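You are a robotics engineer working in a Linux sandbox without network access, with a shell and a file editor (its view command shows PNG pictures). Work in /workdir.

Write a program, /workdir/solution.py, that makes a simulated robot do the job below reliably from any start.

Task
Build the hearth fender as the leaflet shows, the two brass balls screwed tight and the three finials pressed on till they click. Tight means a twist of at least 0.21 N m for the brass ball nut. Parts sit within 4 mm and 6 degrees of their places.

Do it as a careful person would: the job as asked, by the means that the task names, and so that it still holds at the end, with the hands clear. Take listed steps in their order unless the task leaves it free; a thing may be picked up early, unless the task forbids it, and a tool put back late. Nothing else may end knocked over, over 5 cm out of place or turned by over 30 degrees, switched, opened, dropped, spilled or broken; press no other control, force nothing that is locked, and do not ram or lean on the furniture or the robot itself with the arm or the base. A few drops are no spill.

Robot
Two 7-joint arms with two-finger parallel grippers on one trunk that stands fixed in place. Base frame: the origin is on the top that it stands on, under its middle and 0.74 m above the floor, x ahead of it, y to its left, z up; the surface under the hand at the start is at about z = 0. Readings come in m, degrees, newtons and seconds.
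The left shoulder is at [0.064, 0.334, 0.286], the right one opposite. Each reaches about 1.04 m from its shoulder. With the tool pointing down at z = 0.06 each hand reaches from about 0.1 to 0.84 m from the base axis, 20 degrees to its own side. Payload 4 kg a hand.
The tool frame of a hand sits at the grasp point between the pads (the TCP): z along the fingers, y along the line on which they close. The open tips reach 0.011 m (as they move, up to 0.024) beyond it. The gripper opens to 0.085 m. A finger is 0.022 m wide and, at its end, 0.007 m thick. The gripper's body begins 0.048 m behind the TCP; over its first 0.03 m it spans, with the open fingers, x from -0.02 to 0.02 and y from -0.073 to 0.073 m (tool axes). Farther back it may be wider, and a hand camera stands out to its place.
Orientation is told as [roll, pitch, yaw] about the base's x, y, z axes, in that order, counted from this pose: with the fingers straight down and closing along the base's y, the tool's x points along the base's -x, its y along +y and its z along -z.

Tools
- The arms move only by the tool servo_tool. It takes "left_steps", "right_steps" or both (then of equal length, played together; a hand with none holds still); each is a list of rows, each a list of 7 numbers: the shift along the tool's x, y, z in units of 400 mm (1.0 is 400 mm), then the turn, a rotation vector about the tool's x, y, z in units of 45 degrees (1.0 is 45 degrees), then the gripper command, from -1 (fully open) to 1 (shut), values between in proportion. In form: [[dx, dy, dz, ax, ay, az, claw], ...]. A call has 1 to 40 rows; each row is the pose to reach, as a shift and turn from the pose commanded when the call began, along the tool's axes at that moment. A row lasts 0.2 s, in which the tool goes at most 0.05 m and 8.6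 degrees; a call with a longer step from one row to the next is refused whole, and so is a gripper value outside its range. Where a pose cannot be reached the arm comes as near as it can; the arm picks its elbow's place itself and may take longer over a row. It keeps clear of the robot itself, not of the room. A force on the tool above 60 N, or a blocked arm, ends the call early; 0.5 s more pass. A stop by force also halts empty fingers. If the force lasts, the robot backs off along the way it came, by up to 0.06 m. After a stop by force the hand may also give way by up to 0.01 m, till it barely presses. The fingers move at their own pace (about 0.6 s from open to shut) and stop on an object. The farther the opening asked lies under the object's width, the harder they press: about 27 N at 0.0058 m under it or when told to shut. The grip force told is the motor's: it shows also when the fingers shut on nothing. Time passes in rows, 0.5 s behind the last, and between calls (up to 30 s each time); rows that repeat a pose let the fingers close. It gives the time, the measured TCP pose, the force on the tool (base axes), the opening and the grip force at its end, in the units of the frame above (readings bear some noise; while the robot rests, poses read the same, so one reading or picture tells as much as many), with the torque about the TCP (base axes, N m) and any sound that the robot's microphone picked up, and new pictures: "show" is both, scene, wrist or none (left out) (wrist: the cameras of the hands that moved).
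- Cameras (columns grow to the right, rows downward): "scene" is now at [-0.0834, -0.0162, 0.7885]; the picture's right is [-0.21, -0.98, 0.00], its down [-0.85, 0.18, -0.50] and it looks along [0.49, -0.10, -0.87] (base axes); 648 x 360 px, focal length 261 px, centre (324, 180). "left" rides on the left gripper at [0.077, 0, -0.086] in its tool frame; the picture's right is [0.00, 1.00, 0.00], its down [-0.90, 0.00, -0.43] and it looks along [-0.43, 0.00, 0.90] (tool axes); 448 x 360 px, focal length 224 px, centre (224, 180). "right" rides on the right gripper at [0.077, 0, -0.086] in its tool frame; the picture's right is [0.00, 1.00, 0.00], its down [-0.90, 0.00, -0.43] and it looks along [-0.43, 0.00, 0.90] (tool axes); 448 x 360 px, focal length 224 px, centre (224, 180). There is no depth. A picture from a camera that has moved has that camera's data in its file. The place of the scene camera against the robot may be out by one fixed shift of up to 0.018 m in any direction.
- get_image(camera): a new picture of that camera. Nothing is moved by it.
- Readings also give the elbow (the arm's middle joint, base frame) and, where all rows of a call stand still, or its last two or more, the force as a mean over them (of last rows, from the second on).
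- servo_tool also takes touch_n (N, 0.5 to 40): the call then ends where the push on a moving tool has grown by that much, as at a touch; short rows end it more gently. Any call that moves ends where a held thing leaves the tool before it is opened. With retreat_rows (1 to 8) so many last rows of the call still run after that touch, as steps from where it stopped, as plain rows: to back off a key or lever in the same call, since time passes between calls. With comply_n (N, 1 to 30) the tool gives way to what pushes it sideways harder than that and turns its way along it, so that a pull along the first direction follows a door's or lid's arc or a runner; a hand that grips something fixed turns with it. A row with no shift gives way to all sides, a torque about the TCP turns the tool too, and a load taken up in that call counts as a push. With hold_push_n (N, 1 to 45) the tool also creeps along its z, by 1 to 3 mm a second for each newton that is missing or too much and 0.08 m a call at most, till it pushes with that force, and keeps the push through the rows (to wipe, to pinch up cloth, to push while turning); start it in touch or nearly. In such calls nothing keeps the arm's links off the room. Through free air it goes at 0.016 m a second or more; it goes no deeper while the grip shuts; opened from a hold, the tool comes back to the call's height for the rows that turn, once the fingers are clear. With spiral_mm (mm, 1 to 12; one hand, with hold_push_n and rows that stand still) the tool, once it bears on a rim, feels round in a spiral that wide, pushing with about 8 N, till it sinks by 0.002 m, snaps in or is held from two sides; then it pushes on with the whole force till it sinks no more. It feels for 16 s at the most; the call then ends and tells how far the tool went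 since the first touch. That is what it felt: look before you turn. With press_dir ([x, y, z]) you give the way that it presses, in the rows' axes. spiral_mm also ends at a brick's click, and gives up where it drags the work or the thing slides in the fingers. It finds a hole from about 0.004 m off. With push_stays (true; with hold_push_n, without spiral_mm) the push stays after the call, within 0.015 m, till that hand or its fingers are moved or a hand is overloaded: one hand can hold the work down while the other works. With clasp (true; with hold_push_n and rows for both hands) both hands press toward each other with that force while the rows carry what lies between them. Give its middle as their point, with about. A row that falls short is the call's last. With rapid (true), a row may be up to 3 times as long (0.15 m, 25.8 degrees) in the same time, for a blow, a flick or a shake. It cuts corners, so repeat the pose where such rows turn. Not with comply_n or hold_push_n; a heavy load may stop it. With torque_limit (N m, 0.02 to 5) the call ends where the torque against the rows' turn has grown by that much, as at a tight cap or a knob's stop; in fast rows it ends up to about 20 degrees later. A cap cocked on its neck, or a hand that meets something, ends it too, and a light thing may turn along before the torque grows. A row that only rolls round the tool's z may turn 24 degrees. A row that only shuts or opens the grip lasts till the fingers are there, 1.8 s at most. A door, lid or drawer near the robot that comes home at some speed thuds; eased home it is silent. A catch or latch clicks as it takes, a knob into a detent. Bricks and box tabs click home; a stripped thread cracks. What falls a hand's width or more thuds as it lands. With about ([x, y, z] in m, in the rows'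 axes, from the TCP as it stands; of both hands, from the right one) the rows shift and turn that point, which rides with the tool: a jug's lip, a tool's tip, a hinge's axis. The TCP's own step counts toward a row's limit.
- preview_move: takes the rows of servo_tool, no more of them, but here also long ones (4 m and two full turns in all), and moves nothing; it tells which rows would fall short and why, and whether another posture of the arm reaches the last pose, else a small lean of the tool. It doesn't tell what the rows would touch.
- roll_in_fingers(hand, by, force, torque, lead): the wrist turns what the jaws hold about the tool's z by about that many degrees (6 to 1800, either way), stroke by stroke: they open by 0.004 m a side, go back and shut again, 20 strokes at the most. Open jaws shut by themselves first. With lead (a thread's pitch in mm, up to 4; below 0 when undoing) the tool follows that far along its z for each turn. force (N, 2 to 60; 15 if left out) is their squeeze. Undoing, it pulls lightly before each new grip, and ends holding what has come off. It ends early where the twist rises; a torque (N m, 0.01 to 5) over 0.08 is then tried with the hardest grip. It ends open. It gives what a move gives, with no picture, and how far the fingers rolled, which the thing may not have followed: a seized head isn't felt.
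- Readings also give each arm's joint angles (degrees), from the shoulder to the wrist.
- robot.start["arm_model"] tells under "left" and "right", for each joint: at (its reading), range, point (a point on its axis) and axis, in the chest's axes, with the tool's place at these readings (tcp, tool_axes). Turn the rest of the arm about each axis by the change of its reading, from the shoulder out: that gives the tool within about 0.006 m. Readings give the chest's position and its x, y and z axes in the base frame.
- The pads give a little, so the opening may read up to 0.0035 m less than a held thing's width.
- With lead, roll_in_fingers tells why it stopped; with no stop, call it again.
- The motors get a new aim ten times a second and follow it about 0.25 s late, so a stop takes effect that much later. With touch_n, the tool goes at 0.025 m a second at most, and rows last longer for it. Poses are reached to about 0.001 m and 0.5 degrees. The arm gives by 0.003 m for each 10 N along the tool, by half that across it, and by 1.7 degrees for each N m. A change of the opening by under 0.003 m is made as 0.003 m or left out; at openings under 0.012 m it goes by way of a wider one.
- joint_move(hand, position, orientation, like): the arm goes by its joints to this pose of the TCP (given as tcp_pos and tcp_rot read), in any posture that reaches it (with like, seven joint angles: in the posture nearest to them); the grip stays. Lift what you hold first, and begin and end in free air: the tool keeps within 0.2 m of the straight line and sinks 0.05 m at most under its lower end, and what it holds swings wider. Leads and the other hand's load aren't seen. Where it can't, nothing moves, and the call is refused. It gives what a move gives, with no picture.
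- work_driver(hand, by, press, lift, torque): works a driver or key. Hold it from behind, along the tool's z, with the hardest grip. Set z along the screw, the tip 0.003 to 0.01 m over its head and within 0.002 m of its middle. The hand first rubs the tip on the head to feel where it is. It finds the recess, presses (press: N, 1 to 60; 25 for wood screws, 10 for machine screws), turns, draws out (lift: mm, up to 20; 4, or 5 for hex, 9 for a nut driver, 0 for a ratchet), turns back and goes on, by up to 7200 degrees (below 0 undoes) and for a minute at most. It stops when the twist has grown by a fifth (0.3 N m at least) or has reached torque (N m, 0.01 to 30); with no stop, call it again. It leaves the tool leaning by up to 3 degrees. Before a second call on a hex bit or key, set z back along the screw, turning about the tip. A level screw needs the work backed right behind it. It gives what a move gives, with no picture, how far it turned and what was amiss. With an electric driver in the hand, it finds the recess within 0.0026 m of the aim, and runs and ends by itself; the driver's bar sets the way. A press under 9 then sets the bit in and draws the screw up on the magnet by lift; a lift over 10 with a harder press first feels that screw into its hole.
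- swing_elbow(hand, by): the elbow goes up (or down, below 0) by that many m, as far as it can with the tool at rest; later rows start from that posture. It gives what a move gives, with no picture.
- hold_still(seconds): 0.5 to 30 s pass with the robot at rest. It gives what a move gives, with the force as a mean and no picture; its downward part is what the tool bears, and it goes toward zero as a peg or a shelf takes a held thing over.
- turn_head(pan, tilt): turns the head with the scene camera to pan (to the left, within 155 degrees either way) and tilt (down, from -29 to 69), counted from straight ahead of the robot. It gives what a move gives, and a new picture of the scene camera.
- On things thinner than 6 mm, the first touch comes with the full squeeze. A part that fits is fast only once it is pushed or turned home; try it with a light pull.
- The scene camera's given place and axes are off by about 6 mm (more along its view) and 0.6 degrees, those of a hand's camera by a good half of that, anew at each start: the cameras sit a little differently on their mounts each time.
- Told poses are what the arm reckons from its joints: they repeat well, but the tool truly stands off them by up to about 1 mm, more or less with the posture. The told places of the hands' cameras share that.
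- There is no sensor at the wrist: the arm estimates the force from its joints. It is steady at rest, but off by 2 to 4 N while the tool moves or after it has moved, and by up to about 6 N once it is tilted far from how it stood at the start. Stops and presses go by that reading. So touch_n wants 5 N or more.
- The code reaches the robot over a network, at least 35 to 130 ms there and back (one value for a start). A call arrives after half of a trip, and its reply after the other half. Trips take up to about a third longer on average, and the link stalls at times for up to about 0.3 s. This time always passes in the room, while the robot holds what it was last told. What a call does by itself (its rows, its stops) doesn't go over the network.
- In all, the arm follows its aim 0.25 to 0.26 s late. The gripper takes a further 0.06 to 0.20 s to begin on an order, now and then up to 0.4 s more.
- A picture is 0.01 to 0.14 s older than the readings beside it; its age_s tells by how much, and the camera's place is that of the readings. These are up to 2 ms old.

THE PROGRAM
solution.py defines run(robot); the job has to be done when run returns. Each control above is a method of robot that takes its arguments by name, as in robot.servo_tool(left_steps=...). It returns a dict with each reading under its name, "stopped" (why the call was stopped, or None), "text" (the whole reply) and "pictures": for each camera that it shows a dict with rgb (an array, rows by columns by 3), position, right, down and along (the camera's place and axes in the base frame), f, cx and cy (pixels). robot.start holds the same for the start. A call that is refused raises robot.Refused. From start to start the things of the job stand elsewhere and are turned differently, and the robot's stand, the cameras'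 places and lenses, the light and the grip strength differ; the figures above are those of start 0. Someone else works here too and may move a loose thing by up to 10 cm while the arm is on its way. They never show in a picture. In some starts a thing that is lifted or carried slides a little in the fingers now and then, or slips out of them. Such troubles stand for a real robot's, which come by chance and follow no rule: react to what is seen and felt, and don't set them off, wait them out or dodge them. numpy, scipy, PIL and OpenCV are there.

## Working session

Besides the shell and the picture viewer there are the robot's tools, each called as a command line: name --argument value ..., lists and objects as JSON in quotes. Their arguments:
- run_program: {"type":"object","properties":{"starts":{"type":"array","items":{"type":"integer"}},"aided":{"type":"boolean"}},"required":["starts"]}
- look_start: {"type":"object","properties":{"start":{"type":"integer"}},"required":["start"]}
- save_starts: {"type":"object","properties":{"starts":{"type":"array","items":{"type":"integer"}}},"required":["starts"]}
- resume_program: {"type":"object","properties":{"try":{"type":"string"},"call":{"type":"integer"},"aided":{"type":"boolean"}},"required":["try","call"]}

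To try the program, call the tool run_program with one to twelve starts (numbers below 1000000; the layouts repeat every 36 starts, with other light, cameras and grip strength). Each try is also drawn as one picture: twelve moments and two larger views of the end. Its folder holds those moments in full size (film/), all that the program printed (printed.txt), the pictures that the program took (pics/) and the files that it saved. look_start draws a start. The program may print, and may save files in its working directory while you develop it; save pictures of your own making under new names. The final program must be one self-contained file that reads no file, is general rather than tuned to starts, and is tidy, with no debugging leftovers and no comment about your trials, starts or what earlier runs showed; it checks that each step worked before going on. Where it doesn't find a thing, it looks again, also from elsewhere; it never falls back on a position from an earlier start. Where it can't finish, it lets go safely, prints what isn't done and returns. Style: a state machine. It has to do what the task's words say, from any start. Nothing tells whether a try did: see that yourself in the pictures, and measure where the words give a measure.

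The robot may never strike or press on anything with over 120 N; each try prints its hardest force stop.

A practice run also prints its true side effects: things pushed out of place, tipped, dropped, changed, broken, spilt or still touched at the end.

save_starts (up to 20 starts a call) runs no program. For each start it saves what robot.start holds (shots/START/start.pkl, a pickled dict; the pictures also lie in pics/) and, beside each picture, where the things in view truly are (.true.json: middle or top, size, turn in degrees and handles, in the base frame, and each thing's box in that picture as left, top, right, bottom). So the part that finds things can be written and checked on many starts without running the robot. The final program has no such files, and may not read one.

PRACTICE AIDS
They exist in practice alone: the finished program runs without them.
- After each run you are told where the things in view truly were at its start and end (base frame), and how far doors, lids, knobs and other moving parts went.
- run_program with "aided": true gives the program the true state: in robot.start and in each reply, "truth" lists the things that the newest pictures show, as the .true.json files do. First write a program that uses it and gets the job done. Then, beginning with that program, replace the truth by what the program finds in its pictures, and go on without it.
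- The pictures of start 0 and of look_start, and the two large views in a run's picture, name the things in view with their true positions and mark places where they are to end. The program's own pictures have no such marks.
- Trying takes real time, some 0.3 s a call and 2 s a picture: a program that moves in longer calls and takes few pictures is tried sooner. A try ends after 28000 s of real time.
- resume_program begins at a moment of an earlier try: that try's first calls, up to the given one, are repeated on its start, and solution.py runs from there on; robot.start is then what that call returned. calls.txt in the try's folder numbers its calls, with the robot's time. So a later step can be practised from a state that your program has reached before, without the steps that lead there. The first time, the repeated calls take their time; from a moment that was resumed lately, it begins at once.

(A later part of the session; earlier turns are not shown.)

```bash
cd /workdir && ls && wc -l src/*.py && cat src/h_job.py
```

```text
dev
pics
runs
shots
solution.py
src
start0
    96 src/a_geometry.py
   222 src/b1_shapes.py
    94 src/b2_kinematics.py
   140 src/c1_pictures.py
   234 src/c2_fitting.py
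   423 src/c3_search.py
   153 src/d_scene.py
   256 src/e_arm.py
   321 src/f_plans.py
   264 src/g_sight.py
   473 src/h_job.py
  2676 total
# ----------------------------------------------------------------------------- the state machine

MOST_SETBACKS, MOST_STATES, MOST_DETOURS, MOST_SURVEYS = 30, 1200, 12, 4
MARGINS = 3 * MM, 0.5 * MM, -2.5 * MM           # around the hand; with the last it may brush a neighbour
RESTS_AT = {NUT: 7.5 * MM, FINIAL: 2 * MM}      # over its seat, before it is turned or pressed
# A part that has slid in the fingers seems to stay high; up to so many mm it can only be down all the same.
SLIDE = {POST: 22, TWISTED: 22, KNUCKLED: 22, CHANNEL: 12, BRASS: 9, RING: 16, NUT: 3.2, FINIAL: 4.5}
# Tries aside: mm across the line on which the fingers close, mm along it, and degrees of turn.
PECKS = {**dict.fromkeys(BARS, [(3, 0, 0), (-3, 0, 0), (6, 0, 0), (-6, 0, 0), (0, 3, 0), (0, -3, 0)]),
         **dict.fromkeys(RAILS, [(0, 0, 1), (0, 0, -1)]),
         RING: [(1, 0, 0), (-1, 0, 0)],
         NUT: [(3, 0, 0), (-3, 0, 0)],
         FINIAL: [3 * heading(degrees) for degrees in (0, 180, 60, 240, 120, 300)]}
STRAIGHT = (0, 0, 0)
TWIST, PITCH_MM = 0.4, 1.25


class Job:
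    """Each state does one thing, checks it, and returns the state that comes next."""

    def __init__(self, robot):
        self.link = Link(robot)
        left, right = self.arms = Arm(self.link, "left"), Arm(self.link, "right")
        left.other, right.other = right, left
        self.sight = Sight(self.link, self.arms)
        self.move = self.put = self.twin = None
        self.failed = []            # reaches that did not work: (arm, tool pose)
        self.doubted = []           # places of things that have just had a second look
        self.suspects = []          # places where something has gone wrong
        self.studied = set()        # nuts and finials whose tilt is known
        self.surveys = 0            # since the last part went in
        self.detours = 0            # moves since then, or since the last survey

    @property
    def scene(self):
        return self.sight.scene

    def run(self):
        state, setbacks = self.begin, 0
        for _ in range(MOST_STATES):
            try:
                state = state()
            except (Setback, self.link.refused) as setback:
                print(f"Setback: {setback}")
                setbacks += 1
                state = self.recover if self.sight.calibrated else self.begin
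            if state is None or setbacks > MOST_SETBACKS:
                break
        self.finish()

    def suspect(self, place):
        self.suspects = [p for p in self.suspects if np.hypot(*(p - place)[:2]) > 0.1] + [place]

    def is_first_doubt(self, thing):
        """Whether a thing that is not seen well where it should be has had no second look there yet."""
        is_first = all(np.linalg.norm(thing.middle - place) > 0.012 for place in self.doubted)
        self.doubted.append(thing.middle)
        return is_first

    # ---- finding things and choosing a move

    def begin(self):
        for arm in self.arms:
            self.sight.park(arm)
        self.sight.find_bench()
        return self.survey

    def survey(self):
        self.surveys += 1
        if self.surveys > MOST_SURVEYS:
            return None
        self.failed, self.studied, self.detours = [], set(), 0
        self.sight.survey()
        if not self.sight.calibrated:
            return self.survey
        x, y, _ = self.scene.base.middle
        self.link.call("turn_head", pan=float(np.degrees(np.arctan2(y, x + 0.1))), tilt=60)
        return self.choose

    def choose(self):
        """Find the next move of the leaflet's first unfinished step."""
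        slots = self.scene.next_slots
        if not slots:
            return None
        parts = self.scene.loose(slots[0].shape)
        if slots[0].shape in RESTS_AT and not self.studied.issuperset(parts):
            return self.study
        self.detours += 1
        for margin in MARGINS if parts and self.detours <= MOST_DETOURS else ():
            self.move = next(self.moves(slots, margin), None)
            if self.move:
                return self.approach
        return self.survey

    def study(self):
        """Look at the nuts or the finials from the sides, to see how each of them is tilted."""
        scene = self.scene
        for part in scene.loose(scene.next_slots[0].shape):
            if part not in self.studied:
                before, pictures = part.pose, self.sight.views(self.arms, part.middle, 3, 0.2, dip=45)
                if not pictures or orient(part, pictures, scene.without(part)) < SURE:
                    part.pose = before
                    if self.is_first_doubt(part):
                        self.suspect(part.middle)
                self.studied.add(part)
        return self.look_again

    def moves(self, slots, margin):
        """Moves that bring the job on: straight into a slot, to a better grip, or clearing the way."""
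        scene = self.scene

        def planner(part):
            return Planner(scene, self.arms, part, self.failed, margin)

        def out_of_the_way(parts):
            return filter(None, (planner(part).by_regrip(None) for part in parts if not scene.stands_in_rack(part)))

        for slot in slots:
            yield from filter(None, (planner(part).direct(slot) for part in scene.loose() if scene.is_on(part, slot)))
        for slot in slots:
            yield from out_of_the_way(blockers(Thing(slot.shape, scene.seat(slot)), slot.rise, scene.loose(), None))
            planners = [planner(part) for part in scene.loose(slot.shape)]
            free = [p for p in planners if not blockers(p.part, 0.05, scene.loose(), p.part)]
            yield from sorted(filter(None, (p.direct(slot) for p in free)), key=lambda move: move.cost)
            yield from filter(None, (p.by_regrip(slot) for p in free))
        wanted = scene.loose(*(slot.shape for slot in slots))
        for part in wanted:
            gaps = {other: gap(other, [part]) for other in scene.loose() if other is not part}
            yield from out_of_the_way(sorted((other for other in gaps if gaps[other] < 0.035), key=gaps.get))
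        yield from out_of_the_way(wanted if margin < MM and self.detours == 1 else ())

    # ---- taking a part

    def approach(self):
        """Go before the part, and see from there whether it still lies as planned."""
        move, arm = self.move, self.move.arm
        self.put, move.part.pose = None, move.start
        arm.set_fingers(move.pick.opening)
        if not (self.sight.go(arm, move.pick.postures) and arm.glide(move.pick.poses[0], rest=1)
                and arm.can_glide(*move.pick.poses[1:])):
            self.failed.append((arm, move.pick.poses[1]))
            return self.choose
        if not self.sight.watch_part(move.part, self.sight.picture(arm)) and self.is_first_doubt(move.part):
            raise Setback(f"the {move.part.shape.name} is not where it was")
        return self.grip

    def grip(self):
        move = self.move
        arm, part, width = move.arm, move.part, move.hold.width
        tool = off_the_bench(part.pose @ move.grip, width)
        arm.glide(tool @ shift(z=-0.045))
        arm.glide(tool, 0.005, rest=1, touch_n=10)
        if apart(arm.tool, tool)[0] > 3 * MM:
            self.failed.append((arm, tool))
            raise Setback(f"the fingers met something at the {part.shape.name}")
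        if apart(arm.tool, tool)[0] > 0.7 * MM:
            arm.glide(tool, rest=1)
        offset = (inverse(arm.tool) @ tool)[:3, 3] * (1, 0, 1)
        arm.set_fingers(0)
        if not move.is_held:
            raise Setback(f"the fingers did not shut on the {part.shape.name}")
        arm.load = Thing(part.shape, shift(*offset) @ inverse(tool) @ part.pose)
        self.scene.things.remove(part)
        self.studied.discard(part)
        if not (move.slot and self.scene.is_on(part, move.slot)):
            return self.lift
        self.put = Reach(arm, move.pick.poses[::-1], None, move.pick.opening, 0)
        self.twin = min(twins(part.shape), key=lambda twin: apart(move.goal @ twin, part.pose)[1])
        return self.insert

    def lift(self):
        poses = self.move.pick.poses
        came_free = self.pull_up(shift(z=poses[2][2, 3] - poses[1][2, 3]) @ self.move.arm.tool)
        self.check_grip()
        if not came_free:
            raise Setback(f"the {self.move.part.shape.name} does not come free")
        return self.bring

    def pull_up(self, top):
        """Take the part up to a tool pose; a rail on the bars gives way to them. Tells whether it came free."""
        arm = self.move.arm
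        if arm.load.shape not in RAILS or arm.held.middle[2] < BASE_TOP + 0.05:
            return arm.glide(top, 0.005, rest=1, touch_n=18)
        for _ in range(8):
            left = top[2, 3] - arm.tool[2, 3]
            if left < 2 * MM or not self.move.is_held:
                return True
            arm.glide(shift(z=min(0.02 - left, 0)) @ top, 0.002, comply_n=3)
        return False

    def check_grip(self):
        if not self.move.is_held:
            raise Setback(f"the {self.move.part.shape.name} has slipped out")

    # ---- putting it in its place

    def bring(self):
        """Take the part over its goal, planning for the way in which it really sits in the fingers."""
        move, arm = self.move, self.move.arm
        for margin in MARGINS[:2]:
            planner = Planner(self.scene, [arm], arm.held, self.failed, margin)
            station = planner.seat(move.slot) if move.slot else planner.station(move.goal, False)
            found = station.leaving(arm, inverse(arm.load.pose), move.hold.width, 8)
            if found:
                break
        else:
            return self.put_aside
        _, self.put, self.twin = found
        move.goal = station.pose
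        arrived = self.sight.go(arm, self.put.postures) and arm.glide(self.put.poses[0], rest=1)
        self.check_grip()
        if not (arrived and arm.can_glide(*self.put.poses[1:])):
            self.failed.append((arm, self.put.poses[1]))
            return self.bring
        return self.align if move.slot else self.set_down

    def put_aside(self):
        """Choose a free place for the part in the fingers; best it stands or lies there as it did before."""
        move, arm = self.move, self.move.arm
        planner = Planner(self.scene, [arm], arm.held, self.failed, MM)
        if move.part.shape in BARS and move.tries:
            lying, put = planner.tipping(move.hold)
            if put and self.sight.go(arm, put.postures):
                move.goal, move.slot, self.put, self.twin = lying, None, put, np.eye(4)
                return self.tip_over
        places = itertools.chain.from_iterable(planner.resting_places(any_way=True))
        for at in sorted(places, key=lambda at: abs(at[2, 2] - move.part.pose[2, 2]) > 0.5) + [move.part.pose]:
            if planner.station(at, False).leaving(arm, inverse(arm.load.pose), move.hold.width, 8):
                move.goal, move.slot, move.tries = at, None, 0
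                return self.bring
        return None

    def over(self, height, peck=STRAIGHT):
        """The tool pose that holds the part so high over its goal."""
        move = self.move
        goal = self.scene.seat(move.slot) if move.slot else move.goal
        closing = unit(self.put.poses[1][:3, 1] * (1, 1, 0))
        aside = (peck[0] * np.cross(closing, EZ) + peck[1] * closing) * MM
        nudged = shift(*goal[:3, 3] + aside + height * EZ) @ turn(EZ, peck[2]) @ pose(goal[:3, :3])
        return nudged @ self.twin @ inverse(move.arm.load.pose)

    def height(self):
        """How far the part is over its goal."""
        return self.move.arm.tool[2, 3] - self.over(0)[2, 3]

    def look_at_load(self):
        """See how the part sits in the fingers, and come back over the goal. Tells whether the plan still holds."""
        arm, planned, height = self.move.arm, self.over(0), self.height()
        self.sight.watch_load(arm)
        self.check_grip()
        return np.less(apart(planned, self.over(0)), (0.02, 8)).all() and arm.glide(self.over(height), rest=1)

    def look_at_fender(self):
        """Fit the fender under the part in the fingers. Tells whether the plan still holds."""
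        scene, arm, planned = self.scene, self.move.arm, self.over(0)
        guides = [scene.base] if self.move.slot.shape in BARS else scene.mounted
        if not self.sight.watch_fender(arm, self.sight.picture(arm), guides) and self.is_first_doubt(scene.base):
            raise Setback("the fender is not where it was")
        return np.less(apart(planned, self.over(0)), (0.01, 8)).all()

    def align(self):
        slot, arm = self.move.slot, self.move.arm
        self.link.sounds = ""
        if not (self.look_at_load() and self.look_at_fender()):
            return self.bring
        if slot.rise - slot.entry > 0.05:
            arm.glide(self.over(slot.rise))
            came_down = arm.glide(self.over(slot.entry + 0.015), rest=1, touch_n=10)
            self.check_grip()
            if not (came_down and self.look_at_fender()):
                return self.withdraw
        return self.insert

    def lower(self, peck):
        """Take the part down till it touches."""
        move, arm = self.move, self.move.arm
        arm.glide(self.over(self.height(), peck))
        for height, step, rest in ((move.entry + 3 * MM, 0.004, 1), (move.entry + MM, 0.004, 0),
                                   (RESTS_AT.get(move.part.shape, 0) - 9 * MM, 0.003, 0)):
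            if height < self.height() and not arm.glide(self.over(height, peck), step, rest, touch_n=8):
                break

    def work_down(self, peck):
        """Rub a rail or a ring round its goal in widening circles, and follow it down each time that it sinks."""
        arm, shape, radius = self.move.arm, self.move.part.shape, 2
        oval, down = (0.3, 2.2 * MM) if shape is RING else (1, 3 * MM)
        circle = np.array([self.scene.base.pose[:3, :3] @ (heading(k) * (oval, 1, 1)) for k in range(0, 360, 30)])
        while self.move.is_held and self.height() > down and radius <= (5 if self.height() < SLIDE[shape] * MM else 8):
            height = self.height()
            arm.rub(8, (self.over(height, peck) - arm.tool)[:3, 3] + radius * MM * circle)
            radius += 1
            if self.height() < height - 3 * MM:
                self.lower(peck)
                radius = 2
        arm.glide(self.over(self.height(), peck))

    def insert(self):
        """Lower the part; where it stays high, feel for the way in, or try a little aside."""
        move, arm, shape = self.move, self.move.arm, self.move.part.shape
        rest = RESTS_AT.get(shape, 0)
        most = rest + SLIDE[shape] * MM
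        for peck in (STRAIGHT, *PECKS[shape]):
            if peck is not STRAIGHT and not self.pull_up(self.over(max(move.entry, self.height()) + 8 * MM)):
                break
            self.lower(peck)
            if shape in (*RAILS, RING) and move.slot and self.height() > 2.2 * MM:
                self.work_down(peck)
            elif rest + 3 * MM < self.height() < move.entry - 4 * MM:
                arm.press(14)
            if shape is NUT and self.height() > most:
                arm.press(10, 3, spiral_mm=4)
            self.check_grip()
            if self.height() < rest - 7 * MM:
                break       # it has gone down beside its place
            if self.height() < most:
                return {NUT: self.screw, FINIAL: self.click}.get(shape, self.release)
        return self.withdraw

    def rise(self):
        """Take the part up, clear of its goal. Tells whether it came free."""
        move, tool = self.move, self.move.arm.tool
        if not self.put or np.hypot(*(self.over(0) - tool)[:2, 3]) > 0.02:
            return self.pull_up(shift(z=0.03) @ tool)
        way = move.slot.rise - self.height() if move.slot else self.put.poses[0][2, 3] - tool[2, 3]
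        return way < 0.01 or self.pull_up(self.over(self.height() + way))

    def withdraw(self):
        """Go up again, and look anew for another try."""
        move, arm = self.move, self.move.arm
        came_free = self.rise()
        self.check_grip()
        move.tries += 1
        if move.tries > 1 or not came_free:
            self.failed.append((arm, self.put.poses[1]))
            raise Setback(f"the {move.part.shape.name} does not go in")
        return self.bring

    def roll(self, degrees):
        """Turn the nut in the fingers. Gives the robot's account of it."""
        torque, lead = (TWIST, PITCH_MM) if degrees > 0 else (1.5 * TWIST, -PITCH_MM)
        told = self.link.call("roll_in_fingers", hand=self.move.arm.side, by=degrees, force=30, torque=torque,
                              lead=lead)["text"]
        if "hold nothing" in told or "shut on nothing" in told:
            raise Setback("the nut has left the fingers")
        return told

    def screw(self):
        """Turn the nut down till it is tight on the rail."""
        start = self.height()
        for calls in range(8):
            before = self.height()
            if "torque asked" in self.roll(1080):
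                return self.release if self.height() < max(3 * MM, start - 5.5 * MM) else self.unscrew
            if self.height() < start - 13 * MM or (calls > 1 and self.height() > before - MM):
                break
        return self.unscrew

    def unscrew(self):
        """Take off a nut that has seized on its way, or has not taken the thread."""
        for _ in range(5):
            if "come off" in self.roll(-1080):
                break
        self.move.arm.set_fingers(0)
        self.move.tries += 1
        return self.withdraw

    def click(self):
        """Press the finial on, harder and harder till it clicks; one that is on already holds a light pull."""
        arm = self.move.arm
        for force in (18, 26, 34, 42):
            arm.press(force, 6)
            if "snap" in self.link.sounds or "click" in self.link.sounds:
                return self.release
        arm.ease()
        is_fast = not arm.glide(shift(z=0.012) @ arm.tool, 0.001, touch_n=8)
        return self.release if is_fast else self.withdraw

    def set_down(self):
        if not self.look_at_load():
            return self.bring
        if self.move.entry:
            return self.insert
        self.move.arm.glide(self.over(-0.5 * MM), 0.004, rest=1, touch_n=7)
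        self.check_grip()
        return self.release

    def tip_over(self):
        """Stand a bar that goes into no hole on the bench, and lay it down; it swivels between the pads."""
        arm, (upright, lying, _) = self.move.arm, self.put.poses
        arm.glide(shift(z=-0.08) @ upright, 0.004, touch_n=7)
        for share in (0.6, 0.9):
            arm.rub(6, np.linspace(0, share, 30)[:, None] * (lying - arm.tool)[:3, 3])
        arm.glide(off_the_bench(shift(z=-0.02) @ lying, self.move.hold.width), 0.004, touch_n=9)
        self.check_grip()
        return self.release

    def release(self):
        scene, move, arm = self.scene, self.move, self.move.arm
        move.part.pose = move.goal @ self.twin
        arm.ease()
        arm.set_fingers(max(self.put.opening, arm.gap))
        arm.load = None
        if move.slot:
            scene.mount(move.slot, move.part)
        else:
            scene.things.append(move.part)
        back = inverse(self.put.poses[1]) @ self.put.poses[2]
        if not arm.glide(shift(z=8 * MM) @ arm.tool @ back, 0.01, rest=1, touch_n=15):
            raise Setback("the hand does not come clear")
        return self.count if move.slot and move.slot.shape in RESTS_AT else self.verify

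    def verify(self):
        """See that the part has stayed where it was let go."""
        scene, move = self.scene, self.move
        part, pictures = move.part, [self.sight.picture(move.arm)]
        pictures += self.sight.views([move.arm], part.middle, 1, taken=pictures)
        if not move.slot:
            if examine(part, pictures, scene.things) < SURE:
                self.suspect(part.middle)
            return self.look_again
        if not (scene.sits(move.slot, pictures) or self.sight.check_slot(move.slot)):
            raise Setback(f"the {part.shape.name} does not sit in its place")
        return self.count

    def count(self):
        print(f"Step {self.move.slot.step}: a {self.move.part.shape.name} is in place")
        self.failed, self.doubted, self.surveys, self.detours = [], [], 0, 0
        if "thud" in self.link.sounds:
            self.suspect(self.scene.base.middle)
        return self.look_again

    # ---- when things go wrong

    def recover(self):
        """Get the hand clear, and have it set aside what it still holds."""
        for arm in self.sight.out:
            place = arm.tool[:3, 3]
            self.suspect(place)
            if arm.load and self.move.is_held and self.rise() and self.move.is_held:
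                return self.put_aside
            arm.load = None
            arm.ease()
            arm.set_fingers(arm.gap + 0.01)
            if place[2] < 0.3:
                arm.glide(arm.tool @ shift(z=-0.06), touch_n=15)
        return self.look_again

    def look_again(self):
        """Bring the scene up to date where something has gone wrong."""
        while self.suspects:
            self.studied.clear()
            self.sight.look_around(self.suspects.pop())
        return self.choose

    def finish(self):
        """Lay down what a hand still holds, take the arms away, and tell what is left undone."""
        for arm in self.arms:
            try:
                if arm.load:
                    arm.glide(shift(z=-arm.tool[2, 3]) @ arm.tool, 0.005, touch_n=8)
                    arm.set_fingers(arm.gap + 0.012)
                    arm.load = None
                    arm.glide(arm.tool @ shift(z=-APPROACH), touch_n=15)
                self.sight.park(arm)
            except (Setback, self.link.refused) as setback:
                print(f"Setback: {setback}")
        undone = [slot for slot in (self.scene.slots if self.scene else fender_slots()) if slot.part is None]
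        print("Not done: " + ", ".join(f"{slot.shape.name} (step {slot.step})" for slot in undone) if undone
              else "The fender is built.")


def run(robot):
    Job(robot).run()
```

```bash
cd /workdir && cat src/g_sight.py && cat dev/x_rec.py dev/build.py
```

```text
# ----------------------------------------------------------------------------- looking

SKYLINE = Thing(Shape("all that may stand on the bench", None, [box((-1000, 1500), (-1500, 1500), (0, 265))]), np.eye(4))
SURVEY_HEIGHT, NEAR = 0.44, 0.25


class Sight:
    """Takes the cameras where they are needed, and keeps the scene up to date by their pictures."""

    def __init__(self, link, arms):
        self.link, self.arms, self.scene = link, arms, None
        self.out, self.sweeps, self.calibrated = set(arms), 0, False

    def room(self, arm, high, other_posture=PARKED):
        """An arm that is above all things and is to end there stays above them; any other minds each of them."""
        above = Room(arm, [SKYLINE], self.scene, other_posture)
        is_above = min(above.around(group, [arm.tool])[0] for group in arm.spheres()) > 0
        if high and (is_above or not (self.scene and self.scene.things)):
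            return above
        return Room(arm, self.scene.things, self.scene, other_posture)

    def park(self, arm):
        if arm in self.out:
            if not arm.travel([PARKED], self.room(arm, True, arm.other.q), (WIDE, NARROW, TIGHT)):
                raise Setback(f"the {arm.side} arm finds no way up")
            self.out.discard(arm)

    def go(self, arm, postures, high=False):
        """Move one arm, with the other one parked. Tells whether there was a way."""
        self.park(arm.other)
        self.out.add(arm)
        return arm.travel(postures, self.room(arm, high))

    def picture(self, arm):
        data = self.link.ask("get_image", camera=arm.side)["pictures"][arm.side]
        robot = arm.in_own_picture() + arm.other.body(arm.other.q) + [MAST]
        return Picture(data, arm.camera, robot, self.scene.bench)

    def find_bench(self):
        camera, pictures = Camera(), []
        robot = [MAST] + [part for arm in self.arms for part in arm.body(arm.q)]
        for pan in (-35, 25):
            pictures.append(Picture(self.link.call("turn_head", pan=pan, tilt=58)["pictures"]["scene"], camera, robot))
            camera.learn(pictures[-1])
        self.scene = Scene(Bench(pictures))

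    def views(self, arms, target, count, distance=NEAR, high=False, taken=(), across=None, dip=65):
        """Pictures of a point from different sides, or from above all things; the arm that is out goes first."""
        things, pictures = [SKYLINE] if high else self.scene.things, []
        for _ in range(count):
            poses = [picture.pose for picture in (*taken, *pictures)]
            options = [(cost + 2 * (arm not in self.out), k, arm, q) for arm in arms for k, (cost, q) in enumerate(
                viewpoints(arm, Room(arm, things, self.scene), target, distance, poses, high, across, dip))]
            for _, _, arm, q in sorted(options, key=lambda option: option[0])[:6]:
                arm.set_fingers(FULL_GAP)
                if self.go(arm, [q], high):
                    pictures.append(self.picture(arm))
                    break
        return pictures

    def sweep(self):
        """Pictures of all of the bench that is in reach; each sweep takes them from other places."""
        bench, pictures = self.scene.bench, []
        offset = 0.618 * self.sweeps % 1
        rows = np.linspace(bench.low[1] + 0.2, bench.high[1] - 0.2, 3) + 0.1 * ((offset + 0.5) % 1 - 0.5)
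        columns = np.arange(bench.low[0] + 0.15 - 0.12 * offset, bench.high[0] - 0.05, 0.25)
        points = [np.array([u, v]) @ bench.axes for k, u in enumerate(columns) for v in rows[::(-1) ** k]]
        points = [p for p in points if p[0] > -0.02 and np.hypot(p[0] - 0.1, p[1] * 1.15) < 0.93]
        self.sweeps += 1
        for arm in sorted(self.arms, key=lambda arm: arm not in self.out):
            for point in (p for p in points if (p[1] > 0) == (arm.side == "left")):
                for picture in self.views([arm], point, 1, SURVEY_HEIGHT, high=True):
                    arm.camera.learn(picture)
                    pictures.append(picture)
        return pictures

    def calibrate(self, pictures, near):
        """Learn how the hands' cameras sit, from views of the base."""
        base, chosen = self.scene.base, []
        for arm in sorted(self.arms, key=lambda arm: arm not in self.out):
            views = best_views(base, [p for p in pictures if p.camera is arm.camera], 4)
            views = [p for p in views if p.shows(p.project(carry(base.pose, BASE.vertices))).mean() > 0.7]
            fresh = (self.views([arm], base.middle, 4) if near
                     else self.views([arm], base.middle, 2 - len(views), SURVEY_HEIGHT, True, views))
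            for picture in fresh:
                arm.camera.learn(picture)
            pictures += fresh
            chosen += views + fresh
        adjust([base], chosen, ON_BENCH, (5 if near else 12) * MM, self.scene.without(base),
               cameras=[arm.camera for arm in self.arms])
        for picture in pictures:
            picture.develop()
        self.scene.put_fender(base.pose)
        self.calibrated = near

    def look_at_rack(self, pictures):
        """Add views across the block while a bar is still to be set, and see which bars stand in it."""
        scene = self.scene
        for rack in scene.of(RACK) if scene.loose(*BARS) or any(map(scene.missing, BARS)) else ():
            pictures += self.views(self.arms, rack.middle + 0.08 * EZ, 2, 0.33, high=True, across=rack.pose[:3, 1])
            scene.read_rack(pictures)

    def survey(self):
        """Look over the whole bench, and closer at all that is in doubt."""
        scene, pictures = self.scene, self.sweep()
        if scene.of(BASE):
            self.find_fender(pictures)
            scene.review(pictures)
        else:
            scene.search([BASE], pictures)
            if not scene.of(BASE):
                return
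            self.calibrate(pictures, near=False)
        scene.search(FIXTURES, pictures)
        if scene.of(LEAFLET):
            scene.bench.keep_wall_behind(max(scene.of(LEAFLET), key=lambda leaflet: leaflet.score))
        self.look_at_rack(pictures)
        if not self.calibrated:
            if self.sweeps < 2 and not (scene.of(LEAFLET) and scene.loose(*BARS)):
                return      # the hands go no lower till the tall things are known
            scene.clutter = Clutter(pictures, scene.things)
            self.calibrate(pictures, near=True)
            scene.review(pictures)
            scene.read_rack(pictures)
        if scene.mounted:
            scene.search_slots(pictures)
        scene.search([*FIXTURES, *PARTS], pictures)
        scene.clutter = Clutter(pictures, scene.things)
        inspected = []
        for _ in range(3):
            fresh = [part for part in scene.loose() if part not in inspected and scene.in_doubt(part)]
            if inspected and not fresh:
                break
            for part in fresh:
                pictures += self.views(self.arms, part.middle, 3 if part.shape in BARS else 2)
            scene.review(pictures)
            scene.search(PARTS, pictures)
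            inspected += fresh + [scene.base]
        self.make_do(pictures)
        scene.clutter = Clutter(pictures, scene.things)

    def make_do(self, pictures):
        """Where the part that comes next is nowhere plain to see, settle on the likeliest one after a closer look."""
        scene, shape = self.scene, self.scene.next_slots[0].shape
        for _ in range(2):
            if not scene.loose(shape):
                scene.search([shape], pictures, least=SURE / 3)
                for part in scene.loose(shape):
                    views = self.views(self.arms, part.middle, 3)
                    pictures += views
                    if examine(part, views, scene.things) < SURE / 2:
                        scene.things.remove(part)
                        scene.phantoms.append(part)

    def look_around(self, place):
        """Bring the scene up to date around a place."""
        scene, place = self.scene, place * (1, 1, 0)
        at_fender = scene.base.shape.distance(carry(inverse(scene.base.pose), place[None] + 0.03 * EZ))[0] < 0.06
        pictures = self.views(self.arms, place + (0.1 if at_fender else 0.02) * EZ, 3, 0.33)
        if not pictures:
            return
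        self.find_fender(pictures)
        scene.review(pictures)
        scene.search([RACK, RING_BLOCK], pictures, place - 0.25, place + 0.25)
        if any(np.linalg.norm(rack.middle - place) < 0.22 for rack in scene.of(RACK)):
            self.look_at_rack(pictures)
        if at_fender:
            scene.search_slots(pictures)
            self.check_rings(pictures)
        scene.search(PARTS, pictures, place - 0.25, place + 0.25)
        scene.clutter.carve(pictures)
        scene.clutter.leave_out(scene.things)

    def check_rings(self, pictures):
        """Give up the rings that have fallen out, and with them the brass rail, as long as no nut holds that."""
        scene = self.scene
        rings = [slot for slot in scene.slots if slot.shape is RING and slot.part]
        for slot in () if any(part.shape is NUT for part in scene.mounted) else rings:
            if not (fills(slot.part, pictures, scene.without(slot.part), 0) or self.check_slot(slot)):
                next(slot for slot in scene.slots if slot.shape is BRASS).part = None

    def find_fender(self, pictures):
        """Follow the base if it has been moved."""
        scene = self.scene
        base, before = scene.base, scene.base.pose
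        views = best_views(base, pictures, 4)
        if agreement(base, views, scene.things)[1] < 0.7:
            return
        if examine(base, views, scene.things) < SURE:
            others = scene.without(base, *scene.mounted)
            field = Field("iron", pictures, others, scene.bench, base.middle - 0.2, base.middle + 0.2)
            found = max([base] + discover(BASE, 1, field, pictures, others, scene.doubt, 0), key=lambda t: t.score)
            base.pose = found.pose if found.score > SURE / 2 else before
        scene.put_fender(base.pose @ turn(EZ, 180 * (base.pose[:3, 0] @ before[:3, 0] < 0)))

    def check_slot(self, slot):
        """Look at a slot from several sides, and give up its part if that does not sit in it."""
        scene, part = self.scene, slot.part
        pictures = self.views(self.arms, part.middle, 3, dip=50)
        if pictures:
            self.find_fender(pictures)
        if not pictures or scene.sits(slot, pictures, benefit=20):
            return True
        slot.part, part.shape = None, kind_of(part, pictures, scene.without(part))
        if examine(part, pictures, scene.things) < SURE / 2:
            scene.things.remove(part)
        return False

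    def watch_part(self, part, picture):
        """Fit a part that is about to be taken. Tells whether it, or the block that it stands in, is still there."""
        scene = self.scene
        racks = scene.of(RACK) if scene.stands_in_rack(part) else []
        for thing in (part, *racks):
            fit, others = Thing(thing.shape, thing.pose), scene.without(thing)
            play = freedom(4, 4, 0.3, 0.4, 0.4, 2) if racks else freedom(8, 8, 0.3, 0.2, 0.2, 8)
            adjust([fit], [picture], play, 4 * MM, others)
            if (np.linalg.norm(fit.middle - thing.middle) < (4 if racks else 6.5) * MM
                    and apart(fit.pose, thing.pose)[1] < 7 and likeness(fit, [picture], others)[0] > 0.5):
                if thing is part:       # a finial is seen here at a grazing angle, and has been studied before
                    part.pose = between(part.pose, fit.pose, 0.4 if part.shape is FINIAL else 1)
                return True
        return False

    def step_aside(self, arm):
        """Shift the hand to where its camera sees the part in the fingers against the bare bench."""
        scene, load, room = self.scene, arm.load, Room(arm, self.scene.things, self.scene)
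        alike = Obstacles([thing for thing in scene.things if thing.shape.tone == load.shape.tone])
        corners, options = carry(load.pose, scattered(load.shape.vertices, 30)), []
        for distance, azimuth in [(0, 0), *itertools.product((0.05, 0.1), range(0, 360, 45))]:
            tool = shift(*distance * heading(azimuth)) @ arm.tool
            eye = carry(tool, CAMERA_MOUNT[:3, 3])
            rays = carry(tool, corners) - eye
            ground = eye + rays * eye[2] / np.maximum(-rays[:, 2:], 1e-3)
            blind = alike.hides(eye, ground, 0.012).any(0) | ~scene.bench.contains(ground)
            blind |= scene.clutter.clearance(ground[:, None], 0.0) < 0.015
            options.append((blind.mean() + 1.5 * distance, len(options), tool))
        for _, k, tool in sorted(options):
            way = line(arm.tool, tool, 0.02)
            q, reached = arm.chain.follow(arm.q[None], tool)
            if k == 0 or (room.around(np.vstack(arm.spheres()), way).min() > 0.01 and reached[0]
                          and arm.link_clearance(q, room)[0] > 0.012 and arm.can_glide(tool)):
                return k and arm.glide(tool, rest=1)

    def watch_load(self, arm):
        """Fit the pose of the part in the fingers, which may have slid."""
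        self.step_aside(arm)
        self.fit_load(arm, self.picture(arm))

    def fit_load(self, arm, picture):
        held, tool = arm.held, arm.tool
        adjust([held], [picture], freedom(0.3, 0.6, 0.3, 0.4, 0.2, 0.5), 2 * MM, self.scene.things, tool)
        arm.load.pose = inverse(tool) @ held.pose
        if held.shape is CHANNEL:
            arm.load.pose[1, 3] = 0     # the pads centre it; it hides the fender, which would show the camera's error

    def watch_fender(self, arm, picture, guides):
        """Fit the fender by the parts that guide the one in the fingers. Tells whether it is still there."""
        scene = self.scene
        base, start, others = scene.base.pose, guides[0].pose, scene.without(*guides) + [arm.held]
        adjust(guides, [picture], freedom(3, 3, 0.3, 0.2, 0.2, 1.5), 3 * MM, others)
        scene.put_fender(guides[0].pose @ inverse(start) @ base if support(guides, picture, others) > 0.35 else base)
        others = scene.without(scene.base) + [arm.held]
        sums = [pixel_sums(Thing(shape, scene.base.pose), picture, others) for shape in (BASE, FEET)]
        return all(pixels < 150 or filled > 0.55 * pixels for filled, pixels, _, _ in sums)
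def run(robot):
    import sys; sys.path.insert(0,'/workdir/dev')
    import rec
    rec.wrap(globals(),robot,limit=5400,setbacks=14)
import glob,sys
parts=[open(f).read().rstrip()+'\n' for f in sorted(glob.glob('/workdir/src/*.py'))]
text='\n\n'.join(parts)
open('/workdir/dev/core.py','w').write(text)
for extra in sys.argv[1:]: text+='\n\n'+open(extra).read()
open('/workdir/solution.py','w').write(text)
```

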